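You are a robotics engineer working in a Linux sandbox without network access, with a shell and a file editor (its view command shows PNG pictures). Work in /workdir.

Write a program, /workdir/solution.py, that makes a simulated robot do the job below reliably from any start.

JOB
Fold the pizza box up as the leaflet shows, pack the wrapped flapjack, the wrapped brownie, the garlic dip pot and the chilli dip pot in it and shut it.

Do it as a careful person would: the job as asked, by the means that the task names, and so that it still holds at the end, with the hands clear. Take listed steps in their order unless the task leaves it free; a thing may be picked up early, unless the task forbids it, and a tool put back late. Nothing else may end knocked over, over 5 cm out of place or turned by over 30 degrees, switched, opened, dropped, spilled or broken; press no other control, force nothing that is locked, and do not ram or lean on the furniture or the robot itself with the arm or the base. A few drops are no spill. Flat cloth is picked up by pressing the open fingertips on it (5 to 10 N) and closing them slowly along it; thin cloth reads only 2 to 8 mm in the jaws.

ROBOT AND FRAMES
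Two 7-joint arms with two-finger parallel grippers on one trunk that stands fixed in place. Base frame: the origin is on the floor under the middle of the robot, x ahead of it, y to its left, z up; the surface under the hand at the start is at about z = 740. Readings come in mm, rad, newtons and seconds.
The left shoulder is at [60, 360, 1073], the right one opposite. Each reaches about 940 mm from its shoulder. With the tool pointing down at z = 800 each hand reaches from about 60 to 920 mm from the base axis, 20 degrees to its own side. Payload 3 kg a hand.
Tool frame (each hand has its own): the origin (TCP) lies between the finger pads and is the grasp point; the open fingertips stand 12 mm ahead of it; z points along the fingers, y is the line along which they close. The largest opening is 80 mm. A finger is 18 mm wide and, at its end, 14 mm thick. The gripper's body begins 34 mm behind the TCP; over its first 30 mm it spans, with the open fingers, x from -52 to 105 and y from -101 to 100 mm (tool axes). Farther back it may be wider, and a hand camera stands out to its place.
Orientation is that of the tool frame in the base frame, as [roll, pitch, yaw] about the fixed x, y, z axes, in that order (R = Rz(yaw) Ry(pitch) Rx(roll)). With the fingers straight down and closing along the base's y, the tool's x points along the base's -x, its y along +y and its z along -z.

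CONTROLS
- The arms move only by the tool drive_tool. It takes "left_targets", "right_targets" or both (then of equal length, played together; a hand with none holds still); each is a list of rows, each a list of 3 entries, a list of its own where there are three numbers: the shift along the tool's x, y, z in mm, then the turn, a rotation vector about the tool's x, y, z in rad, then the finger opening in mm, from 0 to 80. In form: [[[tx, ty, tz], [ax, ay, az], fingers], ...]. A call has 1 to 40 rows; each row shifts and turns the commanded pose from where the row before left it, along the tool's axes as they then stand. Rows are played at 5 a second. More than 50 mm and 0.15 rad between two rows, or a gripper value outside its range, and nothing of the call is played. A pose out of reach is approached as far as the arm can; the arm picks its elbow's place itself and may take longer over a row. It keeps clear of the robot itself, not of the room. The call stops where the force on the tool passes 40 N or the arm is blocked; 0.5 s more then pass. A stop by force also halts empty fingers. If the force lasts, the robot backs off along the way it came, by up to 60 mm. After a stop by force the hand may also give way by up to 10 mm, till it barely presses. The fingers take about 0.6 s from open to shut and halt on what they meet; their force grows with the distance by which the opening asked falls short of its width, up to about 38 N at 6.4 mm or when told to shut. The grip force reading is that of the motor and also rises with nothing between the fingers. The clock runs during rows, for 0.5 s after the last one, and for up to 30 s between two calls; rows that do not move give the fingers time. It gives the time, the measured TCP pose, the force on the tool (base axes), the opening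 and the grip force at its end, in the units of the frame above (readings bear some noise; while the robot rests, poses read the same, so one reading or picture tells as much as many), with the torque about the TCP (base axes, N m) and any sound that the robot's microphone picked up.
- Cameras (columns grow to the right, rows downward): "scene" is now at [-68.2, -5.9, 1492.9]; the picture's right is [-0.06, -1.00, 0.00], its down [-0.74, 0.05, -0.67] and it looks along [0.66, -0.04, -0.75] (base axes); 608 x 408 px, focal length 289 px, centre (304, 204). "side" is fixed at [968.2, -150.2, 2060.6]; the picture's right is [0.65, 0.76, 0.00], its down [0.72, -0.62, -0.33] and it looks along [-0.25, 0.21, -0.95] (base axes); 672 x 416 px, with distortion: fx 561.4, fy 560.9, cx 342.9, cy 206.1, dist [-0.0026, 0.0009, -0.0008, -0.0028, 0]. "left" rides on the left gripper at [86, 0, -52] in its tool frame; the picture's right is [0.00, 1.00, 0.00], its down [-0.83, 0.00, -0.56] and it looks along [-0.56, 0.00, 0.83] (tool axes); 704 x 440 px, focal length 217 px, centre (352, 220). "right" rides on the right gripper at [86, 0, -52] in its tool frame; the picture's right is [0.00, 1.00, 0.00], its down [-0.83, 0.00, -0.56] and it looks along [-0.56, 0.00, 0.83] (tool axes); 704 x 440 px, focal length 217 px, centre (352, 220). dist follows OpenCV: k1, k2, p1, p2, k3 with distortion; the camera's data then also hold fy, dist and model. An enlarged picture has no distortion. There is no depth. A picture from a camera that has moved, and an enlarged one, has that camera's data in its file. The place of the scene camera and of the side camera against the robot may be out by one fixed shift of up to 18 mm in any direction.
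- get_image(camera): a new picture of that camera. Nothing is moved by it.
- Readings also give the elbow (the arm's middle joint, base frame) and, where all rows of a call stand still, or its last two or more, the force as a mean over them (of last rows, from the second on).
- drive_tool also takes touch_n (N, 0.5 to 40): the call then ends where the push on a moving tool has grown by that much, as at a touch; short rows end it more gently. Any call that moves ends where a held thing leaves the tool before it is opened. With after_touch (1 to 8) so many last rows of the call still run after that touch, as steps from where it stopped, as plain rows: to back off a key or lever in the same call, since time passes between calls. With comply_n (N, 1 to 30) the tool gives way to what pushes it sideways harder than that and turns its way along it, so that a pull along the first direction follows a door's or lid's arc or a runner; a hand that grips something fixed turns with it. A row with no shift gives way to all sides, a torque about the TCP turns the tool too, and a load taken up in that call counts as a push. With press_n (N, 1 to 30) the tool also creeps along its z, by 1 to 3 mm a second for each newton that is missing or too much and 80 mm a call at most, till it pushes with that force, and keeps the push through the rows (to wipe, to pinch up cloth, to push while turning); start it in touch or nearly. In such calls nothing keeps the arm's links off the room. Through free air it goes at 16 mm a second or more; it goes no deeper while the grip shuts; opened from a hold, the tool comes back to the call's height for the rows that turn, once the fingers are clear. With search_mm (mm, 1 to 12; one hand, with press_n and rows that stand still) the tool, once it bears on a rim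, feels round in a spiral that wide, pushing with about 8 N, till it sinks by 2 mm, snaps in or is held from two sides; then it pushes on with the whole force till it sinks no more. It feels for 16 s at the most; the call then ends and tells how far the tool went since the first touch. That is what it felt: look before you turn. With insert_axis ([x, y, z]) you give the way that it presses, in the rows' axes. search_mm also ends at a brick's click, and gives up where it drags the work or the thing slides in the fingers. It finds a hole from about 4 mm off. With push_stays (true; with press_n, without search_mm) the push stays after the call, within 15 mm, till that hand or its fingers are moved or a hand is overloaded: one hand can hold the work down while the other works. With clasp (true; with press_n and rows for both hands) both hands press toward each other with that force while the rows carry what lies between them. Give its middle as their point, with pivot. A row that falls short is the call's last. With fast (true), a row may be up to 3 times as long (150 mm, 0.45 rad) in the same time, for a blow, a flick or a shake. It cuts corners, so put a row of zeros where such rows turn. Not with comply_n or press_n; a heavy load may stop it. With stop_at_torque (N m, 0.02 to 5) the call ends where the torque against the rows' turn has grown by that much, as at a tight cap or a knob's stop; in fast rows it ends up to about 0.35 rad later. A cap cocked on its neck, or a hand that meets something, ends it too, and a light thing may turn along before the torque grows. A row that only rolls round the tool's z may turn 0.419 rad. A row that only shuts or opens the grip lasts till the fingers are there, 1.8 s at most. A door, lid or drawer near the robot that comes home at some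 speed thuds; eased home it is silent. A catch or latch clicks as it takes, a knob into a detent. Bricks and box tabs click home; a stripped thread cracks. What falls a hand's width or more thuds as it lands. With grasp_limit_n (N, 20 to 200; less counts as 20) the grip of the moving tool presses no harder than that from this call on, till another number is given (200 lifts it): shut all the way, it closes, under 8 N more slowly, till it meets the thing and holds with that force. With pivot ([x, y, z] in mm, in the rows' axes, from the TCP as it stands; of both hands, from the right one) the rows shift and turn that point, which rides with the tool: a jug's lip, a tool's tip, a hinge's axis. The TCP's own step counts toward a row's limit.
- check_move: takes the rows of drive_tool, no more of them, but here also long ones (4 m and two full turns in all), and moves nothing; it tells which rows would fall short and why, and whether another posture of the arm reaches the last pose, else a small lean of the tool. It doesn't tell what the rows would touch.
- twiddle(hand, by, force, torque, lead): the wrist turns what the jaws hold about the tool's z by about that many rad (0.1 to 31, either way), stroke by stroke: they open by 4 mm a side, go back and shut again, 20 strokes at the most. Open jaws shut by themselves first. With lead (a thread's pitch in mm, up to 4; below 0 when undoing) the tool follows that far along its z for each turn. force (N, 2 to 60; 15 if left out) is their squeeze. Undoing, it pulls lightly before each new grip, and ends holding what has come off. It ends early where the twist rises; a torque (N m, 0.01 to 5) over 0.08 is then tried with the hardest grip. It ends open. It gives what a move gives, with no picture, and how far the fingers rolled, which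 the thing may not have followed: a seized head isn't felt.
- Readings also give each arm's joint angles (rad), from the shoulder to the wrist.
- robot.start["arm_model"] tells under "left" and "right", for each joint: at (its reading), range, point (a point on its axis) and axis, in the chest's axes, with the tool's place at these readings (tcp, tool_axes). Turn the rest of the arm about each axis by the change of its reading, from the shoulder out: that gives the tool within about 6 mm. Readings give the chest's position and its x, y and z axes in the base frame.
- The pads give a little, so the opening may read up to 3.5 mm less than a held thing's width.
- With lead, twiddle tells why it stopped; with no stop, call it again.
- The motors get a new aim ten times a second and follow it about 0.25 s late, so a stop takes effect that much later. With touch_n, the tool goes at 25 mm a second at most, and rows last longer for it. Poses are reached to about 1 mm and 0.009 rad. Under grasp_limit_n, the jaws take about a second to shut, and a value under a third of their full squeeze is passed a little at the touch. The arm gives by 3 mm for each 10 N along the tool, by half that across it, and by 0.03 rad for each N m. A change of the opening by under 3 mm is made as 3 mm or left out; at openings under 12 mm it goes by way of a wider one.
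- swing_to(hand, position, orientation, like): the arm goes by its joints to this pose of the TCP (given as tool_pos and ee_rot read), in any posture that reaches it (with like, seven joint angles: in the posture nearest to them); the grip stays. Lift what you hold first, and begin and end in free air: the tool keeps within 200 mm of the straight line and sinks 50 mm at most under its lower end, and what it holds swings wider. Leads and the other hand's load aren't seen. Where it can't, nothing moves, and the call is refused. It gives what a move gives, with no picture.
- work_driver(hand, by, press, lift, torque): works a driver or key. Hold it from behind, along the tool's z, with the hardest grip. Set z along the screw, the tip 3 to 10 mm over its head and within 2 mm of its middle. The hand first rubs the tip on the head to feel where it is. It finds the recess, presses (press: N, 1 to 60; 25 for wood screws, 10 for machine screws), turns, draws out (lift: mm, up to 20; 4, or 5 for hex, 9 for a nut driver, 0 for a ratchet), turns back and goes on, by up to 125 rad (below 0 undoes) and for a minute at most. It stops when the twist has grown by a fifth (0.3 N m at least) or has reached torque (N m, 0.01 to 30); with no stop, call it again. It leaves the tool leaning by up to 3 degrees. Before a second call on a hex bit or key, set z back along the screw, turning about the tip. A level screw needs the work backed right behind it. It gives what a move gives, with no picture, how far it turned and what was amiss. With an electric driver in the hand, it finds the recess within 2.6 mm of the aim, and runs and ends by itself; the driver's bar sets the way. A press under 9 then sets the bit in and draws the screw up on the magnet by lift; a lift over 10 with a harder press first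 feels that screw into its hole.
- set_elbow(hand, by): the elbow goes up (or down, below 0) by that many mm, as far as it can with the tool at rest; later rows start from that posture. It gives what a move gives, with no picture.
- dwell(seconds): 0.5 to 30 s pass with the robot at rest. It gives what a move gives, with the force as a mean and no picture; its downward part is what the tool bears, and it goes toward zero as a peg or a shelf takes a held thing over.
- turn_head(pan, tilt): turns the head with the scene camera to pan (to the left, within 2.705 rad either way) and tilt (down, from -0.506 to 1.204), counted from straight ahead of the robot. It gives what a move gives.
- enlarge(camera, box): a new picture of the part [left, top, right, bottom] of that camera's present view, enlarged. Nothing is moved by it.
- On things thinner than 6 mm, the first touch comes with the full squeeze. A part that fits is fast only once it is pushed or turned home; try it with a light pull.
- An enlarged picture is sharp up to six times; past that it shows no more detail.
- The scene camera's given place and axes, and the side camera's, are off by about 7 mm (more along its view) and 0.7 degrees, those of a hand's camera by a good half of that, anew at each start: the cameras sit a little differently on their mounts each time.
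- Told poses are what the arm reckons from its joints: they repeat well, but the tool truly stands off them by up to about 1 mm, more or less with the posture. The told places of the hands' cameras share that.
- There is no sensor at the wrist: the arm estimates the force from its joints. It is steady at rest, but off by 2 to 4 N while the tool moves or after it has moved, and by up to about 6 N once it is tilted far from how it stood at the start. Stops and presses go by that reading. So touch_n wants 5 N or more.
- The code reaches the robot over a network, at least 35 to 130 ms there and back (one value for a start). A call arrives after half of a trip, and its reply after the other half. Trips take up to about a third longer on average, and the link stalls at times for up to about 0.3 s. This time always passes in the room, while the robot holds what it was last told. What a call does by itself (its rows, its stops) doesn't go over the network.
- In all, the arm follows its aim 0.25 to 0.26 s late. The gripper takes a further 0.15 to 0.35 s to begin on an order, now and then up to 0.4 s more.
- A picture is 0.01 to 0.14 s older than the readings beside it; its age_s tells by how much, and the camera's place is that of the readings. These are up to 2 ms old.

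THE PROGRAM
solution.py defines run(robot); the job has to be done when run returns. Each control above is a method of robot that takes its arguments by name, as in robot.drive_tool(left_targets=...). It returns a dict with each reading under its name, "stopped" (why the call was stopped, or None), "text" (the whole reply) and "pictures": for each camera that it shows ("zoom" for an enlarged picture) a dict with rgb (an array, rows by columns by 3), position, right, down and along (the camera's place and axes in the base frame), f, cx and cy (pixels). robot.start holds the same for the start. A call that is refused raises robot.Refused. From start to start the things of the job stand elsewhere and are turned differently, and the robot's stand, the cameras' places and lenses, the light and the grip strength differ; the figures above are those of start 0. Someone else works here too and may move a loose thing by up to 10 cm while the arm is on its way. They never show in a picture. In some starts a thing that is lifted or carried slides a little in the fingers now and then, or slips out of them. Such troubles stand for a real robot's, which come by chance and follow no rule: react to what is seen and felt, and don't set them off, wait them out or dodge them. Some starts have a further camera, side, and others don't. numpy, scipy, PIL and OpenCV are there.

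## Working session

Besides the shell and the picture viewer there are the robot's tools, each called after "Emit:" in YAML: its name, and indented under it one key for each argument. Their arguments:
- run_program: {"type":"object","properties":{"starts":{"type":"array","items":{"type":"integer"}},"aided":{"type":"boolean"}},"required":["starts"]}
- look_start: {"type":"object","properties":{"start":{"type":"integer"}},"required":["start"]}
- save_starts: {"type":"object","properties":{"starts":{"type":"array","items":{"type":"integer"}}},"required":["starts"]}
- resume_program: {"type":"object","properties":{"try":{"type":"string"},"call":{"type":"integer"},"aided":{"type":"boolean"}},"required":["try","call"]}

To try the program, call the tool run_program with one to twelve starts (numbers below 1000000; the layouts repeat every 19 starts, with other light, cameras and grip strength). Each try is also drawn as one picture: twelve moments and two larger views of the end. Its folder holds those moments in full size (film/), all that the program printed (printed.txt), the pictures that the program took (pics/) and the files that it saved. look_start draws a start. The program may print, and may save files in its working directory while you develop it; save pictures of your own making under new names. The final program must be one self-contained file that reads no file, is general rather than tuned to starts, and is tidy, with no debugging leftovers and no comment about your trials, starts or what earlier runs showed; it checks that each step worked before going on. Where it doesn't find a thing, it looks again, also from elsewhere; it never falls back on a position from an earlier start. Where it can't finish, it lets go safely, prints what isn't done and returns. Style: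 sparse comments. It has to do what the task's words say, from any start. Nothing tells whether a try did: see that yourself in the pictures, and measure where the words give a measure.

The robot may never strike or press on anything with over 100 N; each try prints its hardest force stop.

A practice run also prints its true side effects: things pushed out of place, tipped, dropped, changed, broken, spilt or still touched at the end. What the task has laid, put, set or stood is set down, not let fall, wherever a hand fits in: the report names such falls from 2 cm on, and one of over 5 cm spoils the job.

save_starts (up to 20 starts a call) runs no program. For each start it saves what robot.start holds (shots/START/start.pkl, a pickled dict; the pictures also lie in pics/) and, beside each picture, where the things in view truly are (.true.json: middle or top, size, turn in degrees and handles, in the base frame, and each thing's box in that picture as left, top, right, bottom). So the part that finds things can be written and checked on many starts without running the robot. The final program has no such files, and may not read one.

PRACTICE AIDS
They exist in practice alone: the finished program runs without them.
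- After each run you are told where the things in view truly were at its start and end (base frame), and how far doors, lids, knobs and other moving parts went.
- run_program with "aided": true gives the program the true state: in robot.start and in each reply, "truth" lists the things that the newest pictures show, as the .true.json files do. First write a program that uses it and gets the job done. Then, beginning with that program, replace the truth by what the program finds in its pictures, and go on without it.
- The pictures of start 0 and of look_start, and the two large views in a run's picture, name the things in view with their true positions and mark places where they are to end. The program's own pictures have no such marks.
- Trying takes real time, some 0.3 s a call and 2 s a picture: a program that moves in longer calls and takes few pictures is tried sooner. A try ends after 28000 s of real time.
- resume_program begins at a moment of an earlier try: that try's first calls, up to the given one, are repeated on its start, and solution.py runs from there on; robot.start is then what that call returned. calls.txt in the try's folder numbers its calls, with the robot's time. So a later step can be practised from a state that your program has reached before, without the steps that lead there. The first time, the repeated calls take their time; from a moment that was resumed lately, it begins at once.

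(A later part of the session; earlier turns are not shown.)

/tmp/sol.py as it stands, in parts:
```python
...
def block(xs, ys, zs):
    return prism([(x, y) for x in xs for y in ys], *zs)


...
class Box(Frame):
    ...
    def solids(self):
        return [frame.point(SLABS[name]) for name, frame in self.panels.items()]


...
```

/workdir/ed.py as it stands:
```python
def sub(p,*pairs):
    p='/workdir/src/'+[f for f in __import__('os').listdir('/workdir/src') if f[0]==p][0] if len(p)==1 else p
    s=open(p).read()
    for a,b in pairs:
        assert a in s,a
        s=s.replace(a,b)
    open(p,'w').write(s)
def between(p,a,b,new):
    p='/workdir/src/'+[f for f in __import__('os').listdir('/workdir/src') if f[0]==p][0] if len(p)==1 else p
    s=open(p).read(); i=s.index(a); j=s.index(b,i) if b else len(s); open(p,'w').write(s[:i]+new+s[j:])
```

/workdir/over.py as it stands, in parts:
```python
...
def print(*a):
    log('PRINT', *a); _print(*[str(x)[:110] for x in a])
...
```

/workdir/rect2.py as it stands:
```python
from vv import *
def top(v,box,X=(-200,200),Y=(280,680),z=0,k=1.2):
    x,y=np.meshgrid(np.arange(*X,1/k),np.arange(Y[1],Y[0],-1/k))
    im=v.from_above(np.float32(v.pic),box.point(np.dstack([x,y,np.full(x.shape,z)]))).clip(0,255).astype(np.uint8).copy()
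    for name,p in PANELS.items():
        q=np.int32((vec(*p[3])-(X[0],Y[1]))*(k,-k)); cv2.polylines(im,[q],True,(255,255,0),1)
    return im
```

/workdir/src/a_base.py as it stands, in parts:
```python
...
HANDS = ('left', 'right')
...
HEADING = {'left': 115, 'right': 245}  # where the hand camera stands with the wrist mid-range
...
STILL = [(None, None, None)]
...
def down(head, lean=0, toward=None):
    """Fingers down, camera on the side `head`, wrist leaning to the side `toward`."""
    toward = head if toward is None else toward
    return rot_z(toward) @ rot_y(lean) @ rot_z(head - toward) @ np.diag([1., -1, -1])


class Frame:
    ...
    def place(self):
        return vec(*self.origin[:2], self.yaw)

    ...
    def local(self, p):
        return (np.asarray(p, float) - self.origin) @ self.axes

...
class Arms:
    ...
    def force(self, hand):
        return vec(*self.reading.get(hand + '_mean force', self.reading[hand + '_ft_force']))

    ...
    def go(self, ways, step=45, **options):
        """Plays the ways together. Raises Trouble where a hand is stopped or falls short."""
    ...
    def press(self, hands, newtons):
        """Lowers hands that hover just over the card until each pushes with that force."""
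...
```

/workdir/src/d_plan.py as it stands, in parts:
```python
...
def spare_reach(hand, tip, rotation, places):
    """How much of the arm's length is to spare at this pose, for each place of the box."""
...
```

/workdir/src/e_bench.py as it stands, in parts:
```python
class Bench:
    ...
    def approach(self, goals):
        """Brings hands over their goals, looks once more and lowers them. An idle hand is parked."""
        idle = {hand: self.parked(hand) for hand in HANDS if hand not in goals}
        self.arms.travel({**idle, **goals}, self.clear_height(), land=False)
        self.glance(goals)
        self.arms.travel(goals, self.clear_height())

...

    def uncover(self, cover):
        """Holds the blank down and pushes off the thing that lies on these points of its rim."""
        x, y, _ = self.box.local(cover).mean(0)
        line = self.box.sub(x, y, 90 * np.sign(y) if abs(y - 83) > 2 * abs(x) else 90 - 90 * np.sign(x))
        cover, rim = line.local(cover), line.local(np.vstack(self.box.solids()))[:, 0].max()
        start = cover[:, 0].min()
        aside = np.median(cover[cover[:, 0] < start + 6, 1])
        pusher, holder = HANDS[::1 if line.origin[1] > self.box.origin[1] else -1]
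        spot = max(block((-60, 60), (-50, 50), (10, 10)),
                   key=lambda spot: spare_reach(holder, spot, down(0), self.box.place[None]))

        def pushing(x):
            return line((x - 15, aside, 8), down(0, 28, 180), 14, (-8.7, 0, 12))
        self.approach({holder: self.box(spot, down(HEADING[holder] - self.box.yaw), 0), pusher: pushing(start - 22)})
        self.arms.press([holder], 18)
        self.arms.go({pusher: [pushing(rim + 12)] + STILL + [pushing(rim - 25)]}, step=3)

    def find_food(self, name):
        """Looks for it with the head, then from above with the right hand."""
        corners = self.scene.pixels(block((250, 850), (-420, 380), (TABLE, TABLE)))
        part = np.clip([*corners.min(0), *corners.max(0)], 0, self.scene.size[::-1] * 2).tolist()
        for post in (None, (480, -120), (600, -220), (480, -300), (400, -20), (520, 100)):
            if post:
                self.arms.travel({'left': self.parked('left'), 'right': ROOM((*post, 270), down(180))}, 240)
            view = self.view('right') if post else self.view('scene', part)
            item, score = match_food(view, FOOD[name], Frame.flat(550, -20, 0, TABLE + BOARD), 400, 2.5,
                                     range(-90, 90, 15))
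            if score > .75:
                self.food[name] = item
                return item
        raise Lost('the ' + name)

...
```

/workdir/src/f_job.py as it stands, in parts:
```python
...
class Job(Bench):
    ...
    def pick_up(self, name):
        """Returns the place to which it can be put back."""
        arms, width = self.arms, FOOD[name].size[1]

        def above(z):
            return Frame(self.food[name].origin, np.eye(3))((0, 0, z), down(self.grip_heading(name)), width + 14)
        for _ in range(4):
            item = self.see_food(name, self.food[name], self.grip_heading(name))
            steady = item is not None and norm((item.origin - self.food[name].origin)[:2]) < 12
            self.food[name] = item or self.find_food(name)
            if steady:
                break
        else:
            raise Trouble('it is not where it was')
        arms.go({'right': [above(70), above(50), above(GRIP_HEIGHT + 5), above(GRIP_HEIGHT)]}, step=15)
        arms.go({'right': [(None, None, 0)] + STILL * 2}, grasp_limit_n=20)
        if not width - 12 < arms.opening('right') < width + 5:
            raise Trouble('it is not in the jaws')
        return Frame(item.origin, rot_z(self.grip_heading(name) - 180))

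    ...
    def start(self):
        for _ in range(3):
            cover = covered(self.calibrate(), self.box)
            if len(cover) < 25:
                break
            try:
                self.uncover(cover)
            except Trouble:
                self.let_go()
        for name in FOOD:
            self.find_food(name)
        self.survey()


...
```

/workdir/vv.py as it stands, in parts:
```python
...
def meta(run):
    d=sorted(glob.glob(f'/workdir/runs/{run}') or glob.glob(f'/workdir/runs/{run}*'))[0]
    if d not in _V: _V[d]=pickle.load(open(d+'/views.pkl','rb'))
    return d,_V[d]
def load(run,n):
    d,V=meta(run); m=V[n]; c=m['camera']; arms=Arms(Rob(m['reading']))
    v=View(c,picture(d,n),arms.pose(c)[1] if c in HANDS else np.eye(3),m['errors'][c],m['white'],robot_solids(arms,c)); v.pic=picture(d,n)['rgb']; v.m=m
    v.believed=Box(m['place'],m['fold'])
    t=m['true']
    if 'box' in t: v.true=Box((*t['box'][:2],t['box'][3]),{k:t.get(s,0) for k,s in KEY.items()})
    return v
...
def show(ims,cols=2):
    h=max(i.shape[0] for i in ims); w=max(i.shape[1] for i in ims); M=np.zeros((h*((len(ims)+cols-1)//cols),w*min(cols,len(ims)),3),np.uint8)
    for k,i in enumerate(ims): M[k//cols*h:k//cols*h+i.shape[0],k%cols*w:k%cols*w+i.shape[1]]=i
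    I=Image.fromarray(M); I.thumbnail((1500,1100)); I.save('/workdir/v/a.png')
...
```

Emit:
resume_program:
  try: "066_start0"
  call: 18
  aided: true

```text
start 0: the program ran to its end; ended at 85 s after 30 calls; force stops 0; side effects: none; picture: runs/068_start0/film.png
truly, at the start (base frame, mm): pizza box middle [676.0, 190.0, 741.0], turned -6.0 degrees; wrapped flapjack middle [617.0, -159.0, 761.0], turned -167.0 degrees; pizza box inside top [676.0, 192.0, 743.0], turned -6.0 degrees; wrapped brownie middle [634.0, -234.0, 763.0], turned -167.0 degrees; garlic dip pot middle [640.0, -71.0, 765.0], turned -167.0 degrees; chilli dip pot middle [558.0, -89.0, 765.0], turned -167.0 degrees; green board middle [616.0, -158.0, 745.0], turned -167.0 degrees; pizza box left side middle [566.0, 202.0, 741.0], turned to 0.0 degrees (shut 90.0, open 0.0); pizza box left back ear middle [578.0, 317.0, 741.0], turned to 0.0 degrees (shut 90.0, open 0.0); pizza box inner wall middle [659.0, 30.0, 741.0], turned to 0.0 degrees (shut 90.0, open 0.0); pizza box left front ear middle [553.0, 85.0, 741.0], turned to -0.0 degrees (shut 90.0, open 0.0); pizza box back wall middle [688.0, 306.0, 742.0], turned to 0.2 degrees (shut 90.0, open 0.0); pizza box wall top middle [661.0, 52.0, 741.0], turned to 0.0 degrees (shut 90.0, open 0.0); pizza box front wall middle [664.0, 75.0, 741.0], turned to -0.0 degrees (shut 90.0, open 0.0); pizza box left lid wing middle [599.0, 430.0, 743.0], turned to -0.0 degrees (shut 90.0, open 0.0); pizza box right side middle [787.0, 179.0, 741.0], turned to 0.0 degrees (shut 90.0, open 0.0)
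truly, at the end (base frame, mm): pizza box middle [677.0, 192.0, 741.0], turned -6.0 degrees; wrapped flapjack middle [617.0, -159.0, 761.0], turned -167.0 degrees; pizza box inside top [678.0, 194.0, 743.0], turned -6.0 degrees; wrapped brownie middle [634.0, -234.0, 763.0], turned -167.0 degrees; garlic dip pot middle [640.0, -71.0, 765.0], turned -167.0 degrees; chilli dip pot middle [558.0, -89.0, 765.0], turned -167.0 degrees; pizza box left back ear middle [579.0, 319.0, 742.0], turned to 0.0 degrees (shut 90.0, open 0.0); pizza box left front ear middle [555.0, 87.0, 742.0], turned to 0.0 degrees (shut 90.0, open 0.0); pizza box left side middle [567.0, 204.0, 742.0], turned to 0.1 degrees (shut 90.0, open 0.0); pizza box inner wall middle [660.0, 31.0, 742.0], turned to -0.0 degrees (shut 90.0, open 0.0); pizza box wall top middle [663.0, 54.0, 742.0], turned to -0.0 degrees (shut 90.0, open 0.0); pizza box front wall middle [665.0, 76.0, 742.0], turned to 0.0 degrees (shut 90.0, open 0.0); pizza box back wall middle [690.0, 308.0, 742.0], turned to 0.4 degrees (shut 90.0, open 0.0); green board middle [616.0, -158.0, 745.0], turned -167.0 degrees; pizza box left lid wing middle [600.0, 431.0, 743.0], turned to -0.0 degrees (shut 90.0, open 0.0); pizza box lid middle [701.0, 418.0, 743.0], turned to 0.5 degrees (shut 90.0, open 0.0)
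truly, parts that move: pizza box left side turns from 90 (shut) to 0 (open) degrees: 0 at the start, 0 to 0.1 on the way, 0.1 at the end; pizza box left back ear turns from 90 (shut) to 0 (open) degrees: 0 at the start, 0 to 0 on the way, 0 at the end; pizza box inner wall turns from 90 (shut) to 0 (open) degrees: 0 at the start, 0 to 0 on the way, -0 at the end; pizza box left front ear turns from 90 (shut) to 0 (open) degrees: -0 at the start, -0 to -0 on the way, 0 at the end; pizza box back wall turns from 90 (shut) to 0 (open) degrees: 0.2 at the start, 0.2 to 0.5 on the way, 0.4 at the end; pizza box wall top turns from 90 (shut) to 0 (open) degrees: 0 at the start, 0 to 0 on the way, -0 at the end; pizza box front wall turns from 90 (shut) to 0 (open) degrees: -0 at the start, -0 to -0 on the way, 0 at the end; pizza box left lid wing turns from 90 (shut) to 0 (open) degrees: -0 at the start, -0 to -0 on the way, -0 at the end
```

```bash
cd /workdir; grep -v "^  File\|^    " runs/068_start0/log.txt | cut -c1-200; python3 - <<'E'
from PIL import Image
import glob
d='/workdir/runs/068_start0/pics/'
L=[f for f in sorted(glob.glob(d+'*_left.png')) if '/000' not in f]; Z=sorted(glob.glob(d+'*_zoom.png'))
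M=Image.new('RGB',(1600,760))
for i,f in enumerate([L[0],L[2]]): M.paste(Image.open(f).convert('RGB'),(i*710,0))
for i,f in enumerate(Z): im=Image.open(f).convert('RGB'); im.thumbnail((400,400)); M.paste(im,(i*400,445))
M.save('/workdir/v/a.png')
E
```

```text
[1 30]  l[-19 362  98]F[-2 -1  0]o80 (rF[-5 -3 17])   
[2 33]  l[-19 362  59]F[ 0 -1  1]o80 (rF[-4 -3 17])   
[3 35]  l[-20 362  39]F[1 1 2]o80 (rF[-4 -3 17])   
[4 37]  l[-20 362  25]F[-2  0  3]o80 (rF[-4 -3 17])   
[5 38]  l[-19 362  16]F[-1 -1  6]o80 (rF[-4 -3 17])   
[6 39]  l[-19 362  13]F[-1 -1 14]o80 (rF[-3 -2 16])   
[8 48]  l[-18 363  14]F[-3  0 15]o8g19 (rF[-2 -1 16])   box=[680 189 741  -8   0] Fl=-2.8
[9 50]  l[-18 371  15]F[-1 -3  9]o7g17 (rF[-3 -1 16])   
[10 52]  l[-18 380  14]F[ 2 -4  6]o7g17 (rF[-2 -1 16])   
[11 54]  l[-18 390  14]F[ 1 -4  5]o7g17 (rF[-3  0 16])   box=[679 191 741  -7   0]
[12 56]  l[-18 399  13]F[ 0 -7  6]o7g16 (rF[-2  1 15])   
[14 63]  l[-19 300 118]F[0 1 2]o50 (rF[-2  1 15])   Fl=-1.2
[17 65] let_go:800 l[-20 300 118]F[0 1 2]o64 r[-59 -48   3]F[-2  1 16]o0g29   
[18 67] let_go:803 l[-19 283 165]F[0 0 2]o64 r[-60 -51  43]F[-1  0 -2]o0g29   box=[677 192 741  -6   0]
[20 72] travel:196<calibrate:736 l[-203   69  248]F[-1  1  1]o64 r[-174 -211  241]F[-1  1  0]o0g30   green board=[ 616 -158  745 -167    0]
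[23 79] travel:196<calibrate:736 l[-84  83 247]F[-1  0  1]o64 r[ -54 -198  240]F[-1  1  0]o0g30   
[26 83] travel:196<calibrate:736 l[-144   76  248]F[-2  0  3]o64 r[-114 -204  241]F[-1  1  1]o0g30   
  == calibrate [677.2 192.   -5.9] err [0.2 0.  0.1] [0.93, 0.94, 0.91, 0.93, 1.0, 0.98] {'scene': array([ 4.1,  3.8, -0.2,  0.5, -0. , -0.3]), 'left': array([-0.5, -3.8,  0.4, -0.2, -0.2, -0.3]), 'ri
81 [-76.5 324.1   0. ]
END 83.0 cpu 2 {'box': array([677., 192., 741.,  -6.,   0.]), 'wrapped flapjack': array([ 617., -159.,  761., -167.,    0.]), 'wrapped brownie': array([ 634., -234.,  763., -167.,    0.]), 'garlic dip
```

View /workdir/v/a.png

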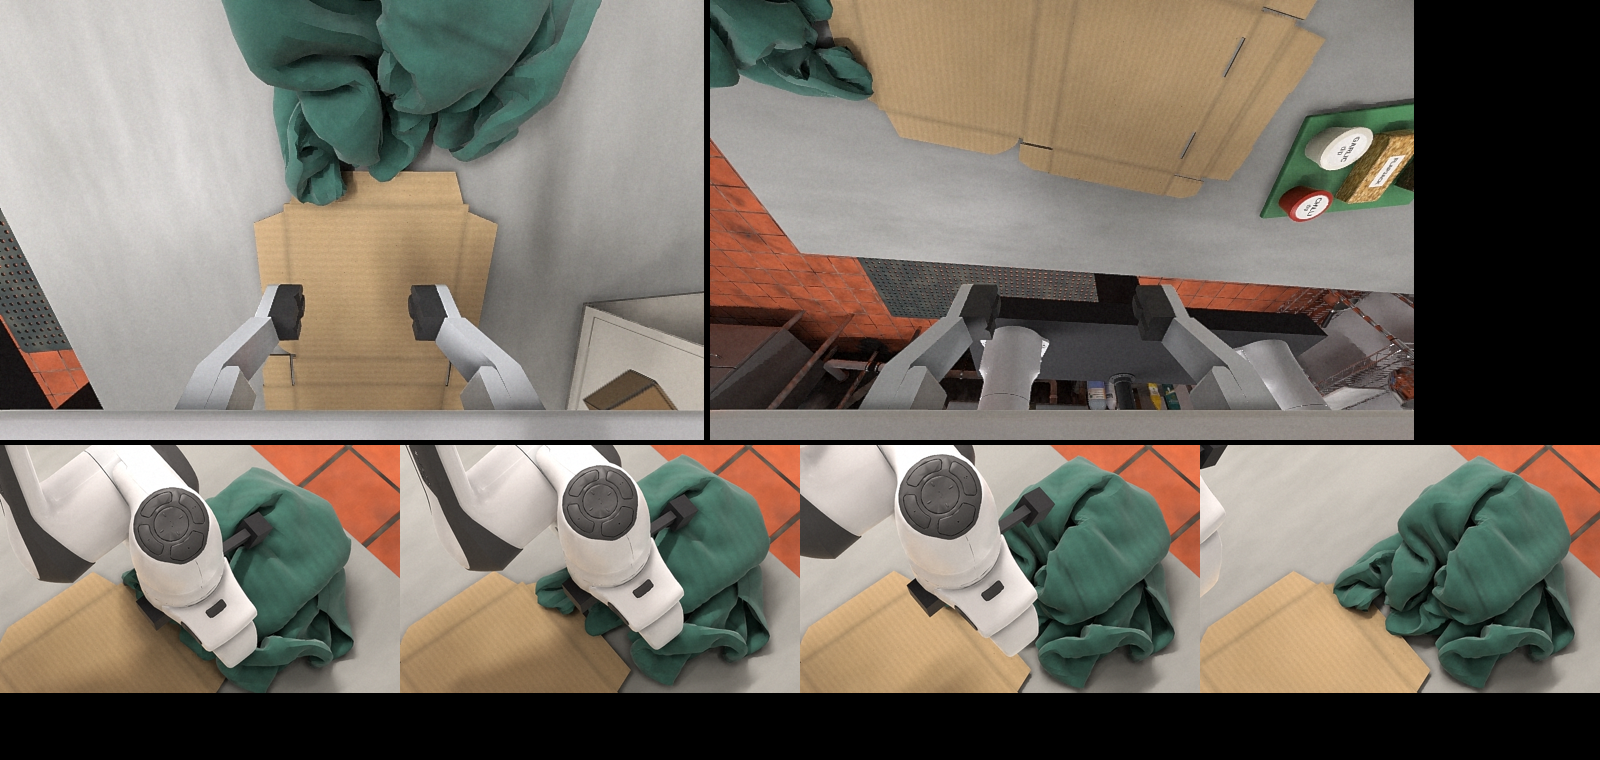

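```bash
cd /workdir; python3 - <<'E'
from ed import *
between('e','    def uncover','    def find_food','''    def uncover(self, cover):
        """Holds the blank down, pinches the cloth that lies on these points of its rim and draws it off."""
        arms, (x, y, _) = self.arms, self.box.local(cover).mean(0)
        line = self.box.sub(x, y, 90 * np.sign(y) if abs(y - 83) > 2 * abs(x) else 90 - 90 * np.sign(x))
        rim = line.local(np.vstack(self.box.solids()))[:, 0].max()
        puller, holder = HANDS[::1 if line.origin[1] > self.box.origin[1] else -1]
        spot = max(block((-60, 60), (-50, 50), (10, 10)),
                   key=lambda spot: spare_reach(holder, spot, down(0), self.box.place[None]))

        def outside(x, z, opening):
            return line((rim + x, 0, z), down(0, 20, 180), opening)
        self.approach({holder: self.box(spot, down(HEADING[holder] - self.box.yaw), 0), puller: outside(12, 100, 80)})
        arms.press([holder], 20)
        for z in (25, 16, 12, 9):
            arms.go({puller: [outside(12, z, 80)] + STILL * 2}, step=8)
            if arms.force(puller)[2] > 7:
                break
        arms.go({puller: [outside(12, z, opening) for opening in range(70, -1, -10)] + STILL * 2})
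        arms.go({puller: [outside(50, z + 4, 0)] + STILL}, step=3)
        arms.go({puller: [outside(50, z + 4, 50)] + STILL * 2 + [outside(30, 60, 50), outside(10, 120, 50)]}, step=10)

''')
sub('f',('''        for _ in range(3):
            cover = covered''','''        for _ in range(4):
            cover = covered'''))
E
./build dev "until=second side eased"
```

```text
(no output)
```

Emit:
run_program:
  starts: [0]
  aided: true

```text
start 0: the program ran to its end; ended at 249 s after 152 calls; force stops 5, the hardest at 48 N; side effects: pizza box on the floor; staff tee on the floor; staff tee was pushed out of place; picture: runs/069_start0/film.png
truly, at the start (base frame, mm): pizza box middle [676.0, 190.0, 741.0], turned -6.0 degrees; wrapped flapjack middle [617.0, -159.0, 761.0], turned -167.0 degrees; pizza box inside top [676.0, 192.0, 743.0], turned -6.0 degrees; wrapped brownie middle [634.0, -234.0, 763.0], turned -167.0 degrees; garlic dip pot middle [640.0, -71.0, 765.0], turned -167.0 degrees; chilli dip pot middle [558.0, -89.0, 765.0], turned -167.0 degrees; green board middle [616.0, -158.0, 745.0], turned -167.0 degrees; pizza box left side middle [566.0, 202.0, 741.0], turned to 0.0 degrees (shut 90.0, open 0.0); pizza box left back ear middle [578.0, 317.0, 741.0], turned to 0.0 degrees (shut 90.0, open 0.0); pizza box inner wall middle [659.0, 30.0, 741.0], turned to 0.0 degrees (shut 90.0, open 0.0); pizza box left front ear middle [553.0, 85.0, 741.0], turned to -0.0 degrees (shut 90.0, open 0.0); pizza box back wall middle [688.0, 306.0, 742.0], turned to 0.2 degrees (shut 90.0, open 0.0); pizza box wall top middle [661.0, 52.0, 741.0], turned to 0.0 degrees (shut 90.0, open 0.0); pizza box front wall middle [664.0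, 75.0, 741.0], turned to -0.0 degrees (shut 90.0, open 0.0); pizza box left lid wing middle [599.0, 430.0, 743.0], turned to -0.0 degrees (shut 90.0, open 0.0); pizza box right side middle [787.0, 179.0, 741.0], turned to 0.0 degrees (shut 90.0, open 0.0)
truly, at the end (base frame, mm): pizza box middle [237.0, 388.0, 21.0], turned 84.0 degrees; wrapped flapjack middle [617.0, -159.0, 761.0], turned -167.0 degrees; wrapped brownie middle [634.0, -234.0, 763.0], turned -167.0 degrees; garlic dip pot middle [640.0, -71.0, 765.0], turned -167.0 degrees; chilli dip pot middle [558.0, -89.0, 765.0], turned -167.0 degrees; green board middle [616.0, -158.0, 745.0], turned -167.0 degrees
truly, parts that move: pizza box left side turns from 90 (shut) to 0 (open) degrees: 0 at the start, 0 to 1.6 on the way, 0 at the end; pizza box left back ear turns from 90 (shut) to 0 (open) degrees: 0 at the start, 0 to 0.2 on the way, 0.2 at the end; pizza box inner wall turns from 90 (shut) to 0 (open) degrees: 0 at the start, 0 to 0 on the way, -0 at the end; pizza box left front ear turns from 90 (shut) to 0 (open) degrees: -0 at the start, -0 to 1 on the way, 1 at the end; pizza box back wall turns from 90 (shut) to 0 (open) degrees: 0.2 at the start, -0 to 0.3 on the way, -0 at the end; pizza box wall top turns from 90 (shut) to 0 (open) degrees: 0 at the start, 0 to 0 on the way, -0 at the end; pizza box front wall turns from 90 (shut) to 0 (open) degrees: -0 at the start, -0 to 0.2 on the way, 0.1 at the end; pizza box left lid wing turns from 90 (shut) to 0 (open) degrees: -0 at the start, -0 to 0.2 on the way, 0.2 at the end
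moving the box: stopped in row 24 (right hand): the force on the tool passed its limit at 48 N (the readings a
Cannot find the box.
Not done: first side eased, second side eased, first side up, second side up, back ears in, front ears in, fro
```

```bash
cd /workdir; W=190 ./R 069 "calibrate" "first side eased" | grep -v "<calib\|== food\|press:" | sed 's/(the readings.*//' | cut -c1-150; python3 - <<'E'
from rect2 import *
d,V=meta('069'); ns=[n for n,m in V.items() if m['camera']=='left' and m['where'].startswith('glance')]; print(ns)
ims=[load('069',n).pic[:, 150:560] for n in ns[:4]]
cs=[n for n,m in V.items() if m['camera']=='left' and m['where'].startswith('calib')][1::3]
ims+=[cv2.resize(load('069',n).pic[:220, :205],None,fx=2,fy=2) for n in cs[:4]]
show(ims,4)
E
```

```text
 == calibrate [675.9 190.1 -6.] err [-0.1 0.1 0.] [0.9, 0.89, 0.89, 0.98, 1.0, 0.91] {'scene': array([4.8, -11.4, 10.6, 1.3, 0.4, 0.1]), 'left': array
[12 19] travel:196<approach:786 l[-30 361 99]F[0 1 0]o80 r[-60 -50 75]F[-1 1 -1]o0g30 
 == glance @14 err [-0.1 0.1 0.] [0.79] 
[15 21] travel:196<approach:788 l[-30 360 99]F[1 0 0]o80 r[-60 -51 10]F[-1 1 2]o0g30 
[19 29] uncover:863<start:1302 l[-30 360 26]F[-2 0 2]o80 (rF[-4 -3 20]) 
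[20 31] uncover:863<start:1302 l[-31 360 17]F[-2 -1 5]o80 (rF[-4 -3 20]) 
[21 32] uncover:863<start:1302 l[-30 360 14]F[-1 -1 7]o80 (rF[-4 -2 19]) 
[22 33] uncover:863<start:1302 l[-30 360 13]F[0 0 11]o80 (rF[-4 -2 19]) 
[23 35] uncover:866<start:1302 l[-29 359 16]F[-1 -1 10]o39 (rF[-3 -2 19]) STOP stopped in row 4 (right hand): the force on the tool passed its limit a
 ## uncover raised Trouble stopped in row 4 (right hand): the force on the tool passed its limit at 40 N 
[24 38] let_go:800<start:1304 l[-29 359 17]F[-1 1 1]o52 r[-59 -49 3]F[-2 1 2]o0 box=[680 190 742 -7 0]
[25 40] let_go:803<start:1304 l[-30 343 59]F[-2 -1 1]o52 r[-59 -49 53]F[0 0 0]o0 
 == calibrate [679.3 190.1 -6.9] err [-0.7 0.1 0.1] [0.9, 0.9, 0.89, 0.96, 1.0, 0.98] {'scene': array([1.8, -19.3, 17.6, 1.7, 0.6, 0.4]), 'left': arra
[37 60] travel:196<approach:786 l[-36 361 97]F[-1 1 2]o80 r[-59 -50 74]F[0 0 1]o0 
 == glance @39 err [-0.7 0.1 0.1] [0.78] 
[40 63] travel:196<approach:788 l[-36 361 100]F[0 1 1]o80 r[-59 -50 9]F[-2 2 0]o0 
[43 70] uncover:863<start:1302 l[-36 361 26]F[0 -1 2]o80 (rF[-6 -3 18]) 
[44 71] uncover:863<start:1302 l[-36 361 18]F[-1 1 4]o80 (rF[-6 -3 18]) 
[45 72] uncover:863<start:1302 l[-36 360 14]F[-1 1 7]o80 (rF[-5 -2 18]) 
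[46 74] uncover:863<start:1302 l[-36 361 13]F[-1 0 10]o80 (rF[-5 -2 18]) 
[47 78] uncover:866<start:1302 l[-35 361 14]F[0 0 11]o10g34 (rF[-5 -2 17]) Fl=-1.6
[48 81] uncover:867<start:1302 l[-35 382 15]F[0 1 5]o9g33 STOP stopped in row 10 (right hand): the force on the tool passed its limit at 42 N 
 ## uncover raised Trouble stopped in row 10 (right hand): the force on the tool passed its limit at 42 N 
[49 83] let_go:800<start:1304 l[-35 382 15]F[-1 1 3]o70 r[-58 -48 4]F[-2 1 0]o0 box=[684 208 742 -7 0]
[50 84] let_go:803<start:1304 l[-34 365 61]F[1 0 1]o70 r[-58 -48 53]F[-1 0 -1]o0 
 == calibrate [683.8 207.6 -7.2] err [-0.2 -0.4 -0.2] [0.92, 0.91, 0.9, 0.97, 1.0, 0.99] {'scene': array([1.8, -4. , 0.9, 0.9, -0.1, -0.1]), 'left': a
[62 105] travel:196<approach:786 l[-34 362 100]F[-1 -1 2]o80 r[-60 -50 75]F[-1 1 1]o0 
 == glance @64 err [-0.2 -0.4 -0.2] [0.78] 
[65 107] travel:196<approach:788 l[-33 361 99]F[0 0 2]o80 r[-59 -50 10]F[-1 1 2]o0 
[68 114] uncover:863<start:1302 l[-34 360 25]F[0 0 4]o80 (rF[-5 -3 19]) 
[69 116] uncover:863<start:1302 l[-33 360 16]F[-1 2 3]o80 (rF[-4 -3 19]) 
[70 118] uncover:863<start:1302 l[-33 361 13]F[0 0 7]o80 (rF[-4 -3 19]) 
[71 119] uncover:863<start:1302 l[-33 361 11]F[-1 -1 7]o80 (rF[-4 -2 18]) 
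[72 123] uncover:866<start:1302 l[-32 360 13]F[-2 0 9]o10g37 (rF[-3 -2 18]) box=[686 208 741 -8 0]
[73 125] uncover:867<start:1302 l[-30 367 14]F[-1 0 5]o10g36 STOP stopped in row 6 (right hand): the force on the tool passed its limit at 40 N 
 ## uncover raised Trouble stopped in row 6 (right hand): the force on the tool passed its limit at 40 N 
[74 127] let_go:800<start:1304 l[-31 367 13]F[0 0 3]o70 r[-58 -47 4]F[-1 1 1]o0 
[75 128] let_go:803<start:1304 l[-31 350 59]F[-1 1 0]o70 r[-58 -47 53]F[-2 2 -1]o0 
 == calibrate [688.1 214.5 -8.4] err [0.1 -0.5 -0.4] [0.92, 0.93, 0.91, 0.96, 1.0, 1.0] {'scene': array([1.5, -0.3, -1.9, 0.8, -0.2, -0.2]), 'left': a
[87 150] travel:196<approach:786 l[-37 360 99]F[-2 -2 4]o80 r[-60 -50 75]F[-1 1 0]o0 
 == glance @89 err [0.1 -0.5 -0.4] [0.79] 
[90 153] travel:196<approach:788 l[-37 361 100]F[0 1 2]o80 r[-59 -50 10]F[-1 1 1]o0 
[94 161] uncover:863<start:1302 l[-38 360 26]F[0 0 4]o80 (rF[-6 -4 19]) 
[95 163] uncover:863<start:1302 l[-37 360 16]F[1 0 4]o80 (rF[-5 -4 18]) 
[96 164] uncover:863<start:1302 l[-37 360 13]F[-1 1 6]o80 (rF[-5 -4 18]) 
[97 165] uncover:863<start:1302 l[-37 360 12]F[-2 0 8]o80 (rF[-5 -3 18]) 
[98 170] uncover:866<start:1302 l[-37 360 13]F[-2 0 9]o11g37 (rF[-4 -2 18]) 
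[99 171] uncover:867<start:1302 l[-35 362 14]F[-1 -1 4]o11g37 STOP stopped in row 3 (right hand): the force on the tool passed its limit at 40 N 
 ## uncover raised Trouble stopped in row 3 (right hand): the force on the tool passed its limit at 40 N 
[100 174] let_go:800<start:1304 l[-36 361 15]F[0 1 2]o70 r[-58 -48 4]F[-1 1 1]o0 
[101 176] let_go:803<start:1304 l[-36 345 59]F[-1 -1 2]o70 r[-58 -48 53]F[-2 1 -1]o0 
[103 181] travel:196<find_food:876 l[-311 339 250]F[-2 1 2]o70 r[-157 -361 269]F[-1 2 0]o0 
[108 187] travel:196<survey:763 l[-138 122 250]F[-2 1 1]o70 r[-96 -156 249]F[-1 1 -1]o0 
[109 191] untwist:207<survey:765 l[-138 121 250]F[-2 1 0]o70 [0.2 -0. -0.2 2.3 -0. 0.9 -1.6] 
 == survey @112 [690.9 217.3 -8.7] err [-0.1 -0.7 0.3] [1.0] 
#### first side eased @112 t=190.9
[14, 39, 64, 89, 114, 128]
```

View /workdir/v/a.png

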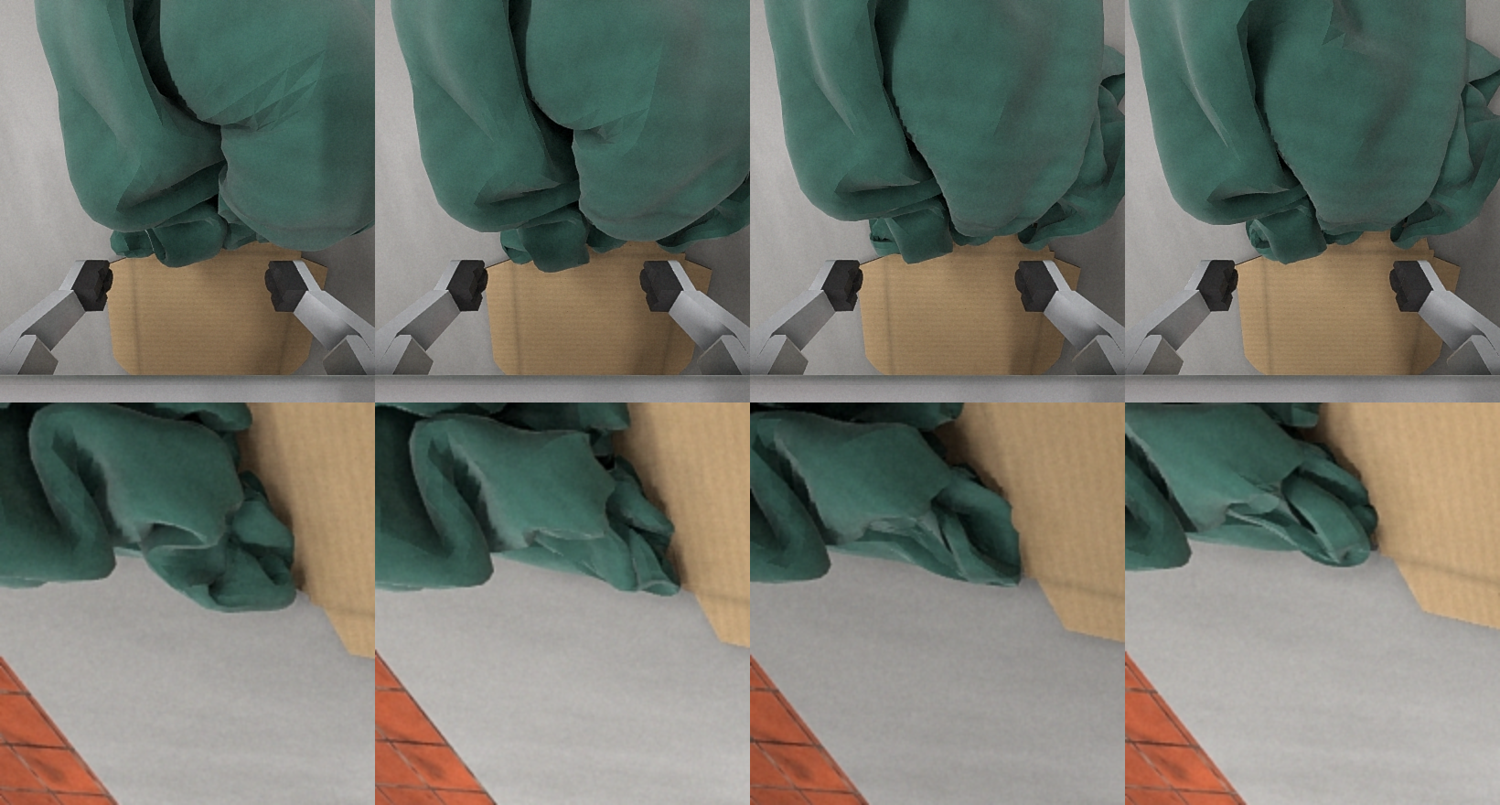

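```bash
cd /workdir
cat F2; timeout 560 ./F2 2>&1 | tail -30 | cut -c1-200; ./build dev
```

```text
#!/bin/bash
(for n in 0 1 2 3 4 5 6 7 8 9; do python3 fake2.py $n | awk -v k=${1:-3} '/^!!/{if(c++<k)print;next}{print}'; done > /tmp/a.txt & for n in 10 11 12 13 14 15 16 17 18; do python3 fake2.py $n | awk -v k=${1:-3} '/^!!/{if(c++<k)print;next}{print}'; done > /tmp/b.txt; wait; cat /tmp/a.txt /tmp/b.txt | sed -E 's/<carry_out:[0-9]*//; s/first side up|back ears in|back wall up|hh,ha,aa,table//g; s/ +/ /g; s/\.([] ])/\1/g')
0: [676 190 -6] first side eased [597 190 77] m21 [560 190 -5] m34 [470 90 0] m26 | time 523 calls 240 low [26 22 35 22] issues 0 j6 0.09@57 -0.32@123 swings 4 j5 1.5@233 0.7@171
!! call 31 l: err 0 j2 0.97 [67 14 9 30]
1: [602 187 29] first side eased [550 250 90] m20 [540 230 -5] m19 [440 110 5] m36 | time 519 calls 239 low [26 14 9 22] issues 1 j6 0.1@10 -0.33@122 swings 3 j5 1.6@108 0.6@229
2: [675 82 3] first side eased [630 80 85] m36 [640 120 -5] m34 [510 40 5] m36 | time 525 calls 240 low [26 28 33 22] issues 0 j6 0.06@108 -0.38@128 swings 4 j5 1.5@233 0.8@229
3: [633 116 46] first side eased [570 140 90] m37 [550 120 -10] m36 [490 60 5] m37 | time 519 calls 238 low [26 24 10 22] issues 0 j6 0.16@10 -0.26@126 swings 2 j5 1.7@107 0.6@67
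4: [596 150 -9] first side eased [560 250 85] m22 [570 210 0] m32 [440 110 5] m36 | time 535 calls 246 low [26 22 33 22] issues 0 j6 -0.01@114 -0.33@129 swings 5 j5 1.6@239 0.8@203
5: [626 213 34] first side eased [570 220 85] m32 [530 230 -10] m25 [420 150 0] m21 | time 526 calls 241 low [26 24 8 22] issues 0 j6 0.11@7 -0.38@123 swings 5 j5 1.4@235 0.6@24
6: [646 158 83] first side eased [590 190 85] m37 [540 190 -10] m22 [430 120 0] m37 | time 512 calls 237 low [27 29 30 22] issues 0 j6 0.06@107 -0.31@121 swings 1 j5 1.4@231 0.6@170
7: [605 203 90] first side eased [560 210 90] m31 [530 180 -10] m22 [440 110 5] m36 | time 513 calls 237 low [27 23 21 22] issues 0 j6 -0.03@106 -0.33@121 swings 1 j5 1.5@231 0.7@162
!! call 30 l: err 0 j2 0.92 [67 14 9 31]
8: [590 200 71] first side eased [570 240 75] m24 [540 220 -10] m31 [440 110 5] m36 | time 512 calls 238 low [27 14 9 22] issues 1 j6 0.04@106 -0.33@121 swings 2 j5 1.6@231 0.7@169
9: [658 279 1] first side eased [560 280 80] m11 [520 320 -10] m30 [400 190 5] m-2 | time 526 calls 242 low [26 26 12 22] issues 0 j6 0.09@7 -0.34@125 swings 6 j5 1.5@235 0.6@215
10: [668 189 -5] first side eased [587 184 78] m42 [590 170 0] m36 [480 70 5] m37 | time 522 calls 239 low [26 25 37 22] issues 0 j6 0.01@108 -0.26@128 swings 3 j5 1.5@233 0.6@229
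11: [623 152 -11] first side eased [560 160 90] m31 [530 130 -10] m24 [470 80 5] m37 | time 533 calls 244 low [26 22 19 22] issues 0 j6 0.01@113 -0.25@133 swings 3 j5 1.5@238 0.7@30
12: [573 243 15] first side eased [560 250 85] m20 [570 220 0] m28 [440 110 5] m36 | time 523 calls 241 low [26 22 15 22] issues 0 j6 0.01@109 -0.33@124 swings 5 j5 1.6@234 0.7@230
13: [570 191 60] first side eased [550 250 90] m20 [540 220 -10] m28 [400 140 0] m40 | time 515 calls 238 low [26 15 8 22] issues 0 j6 0.1@10 -0.17@121 swings 2 j5 1.6@231 0.8@195
!! call 106 tip_over:998<raise_back:1076 l: err 0 j2 0.02 [150 242 242 72]
14: [621 213 128] first side eased [580 200 85] m39 [580 170 -5] m35 [480 70 5] m37 | time 516 calls 237 low [27 41 33 22] issues 1 j6 0.0@107 -0.26@126 swings 1 j5 1.4@231 0.6@221
15: [622 104 6] first side eased [580 150 95] m36 [580 110 10] m31 [510 40 5] m36 | time 530 calls 244 low [26 33 29 22] issues 0 j6 -0.01@62 -0.35@133 swings 3 j5 1.4@238 0.8@234
16: [574 161 8] first side eased [560 210 90] m31 [550 180 -5] m24 [460 90 5] m37 | time 530 calls 241 low [26 22 15 22] issues 0 j6 0.01@109 -0.35@129 swings 5 j5 1.6@234 0.6@189
17: [631 217 125] first side eased [590 200 80] m41 [570 210 -5] m42 [450 100 5] m37 | time 512 calls 237 low [27 33 33 22] issues 0 j6 -0.01@106 -0.34@126 swings 1 j5 1.5@231 0.5@227
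18: [593 166 28] first side eased [570 170 100] m21 [540 150 -10] m26 [470 80 5] m37 | time 523 calls 239 low [26 22 16 22] issues 0 j6 0.01@108 -0.25@128 swings 3 j5 1.6@233 0.6@147
```

```bash
cd /workdir; tail -3 solution.py
```

```text
    log('END', spy.t, 'cpu', round(time.process_time() - t0), {k: v for k, v in spy.true.items()})
UNTIL=None
RESUME=None
```

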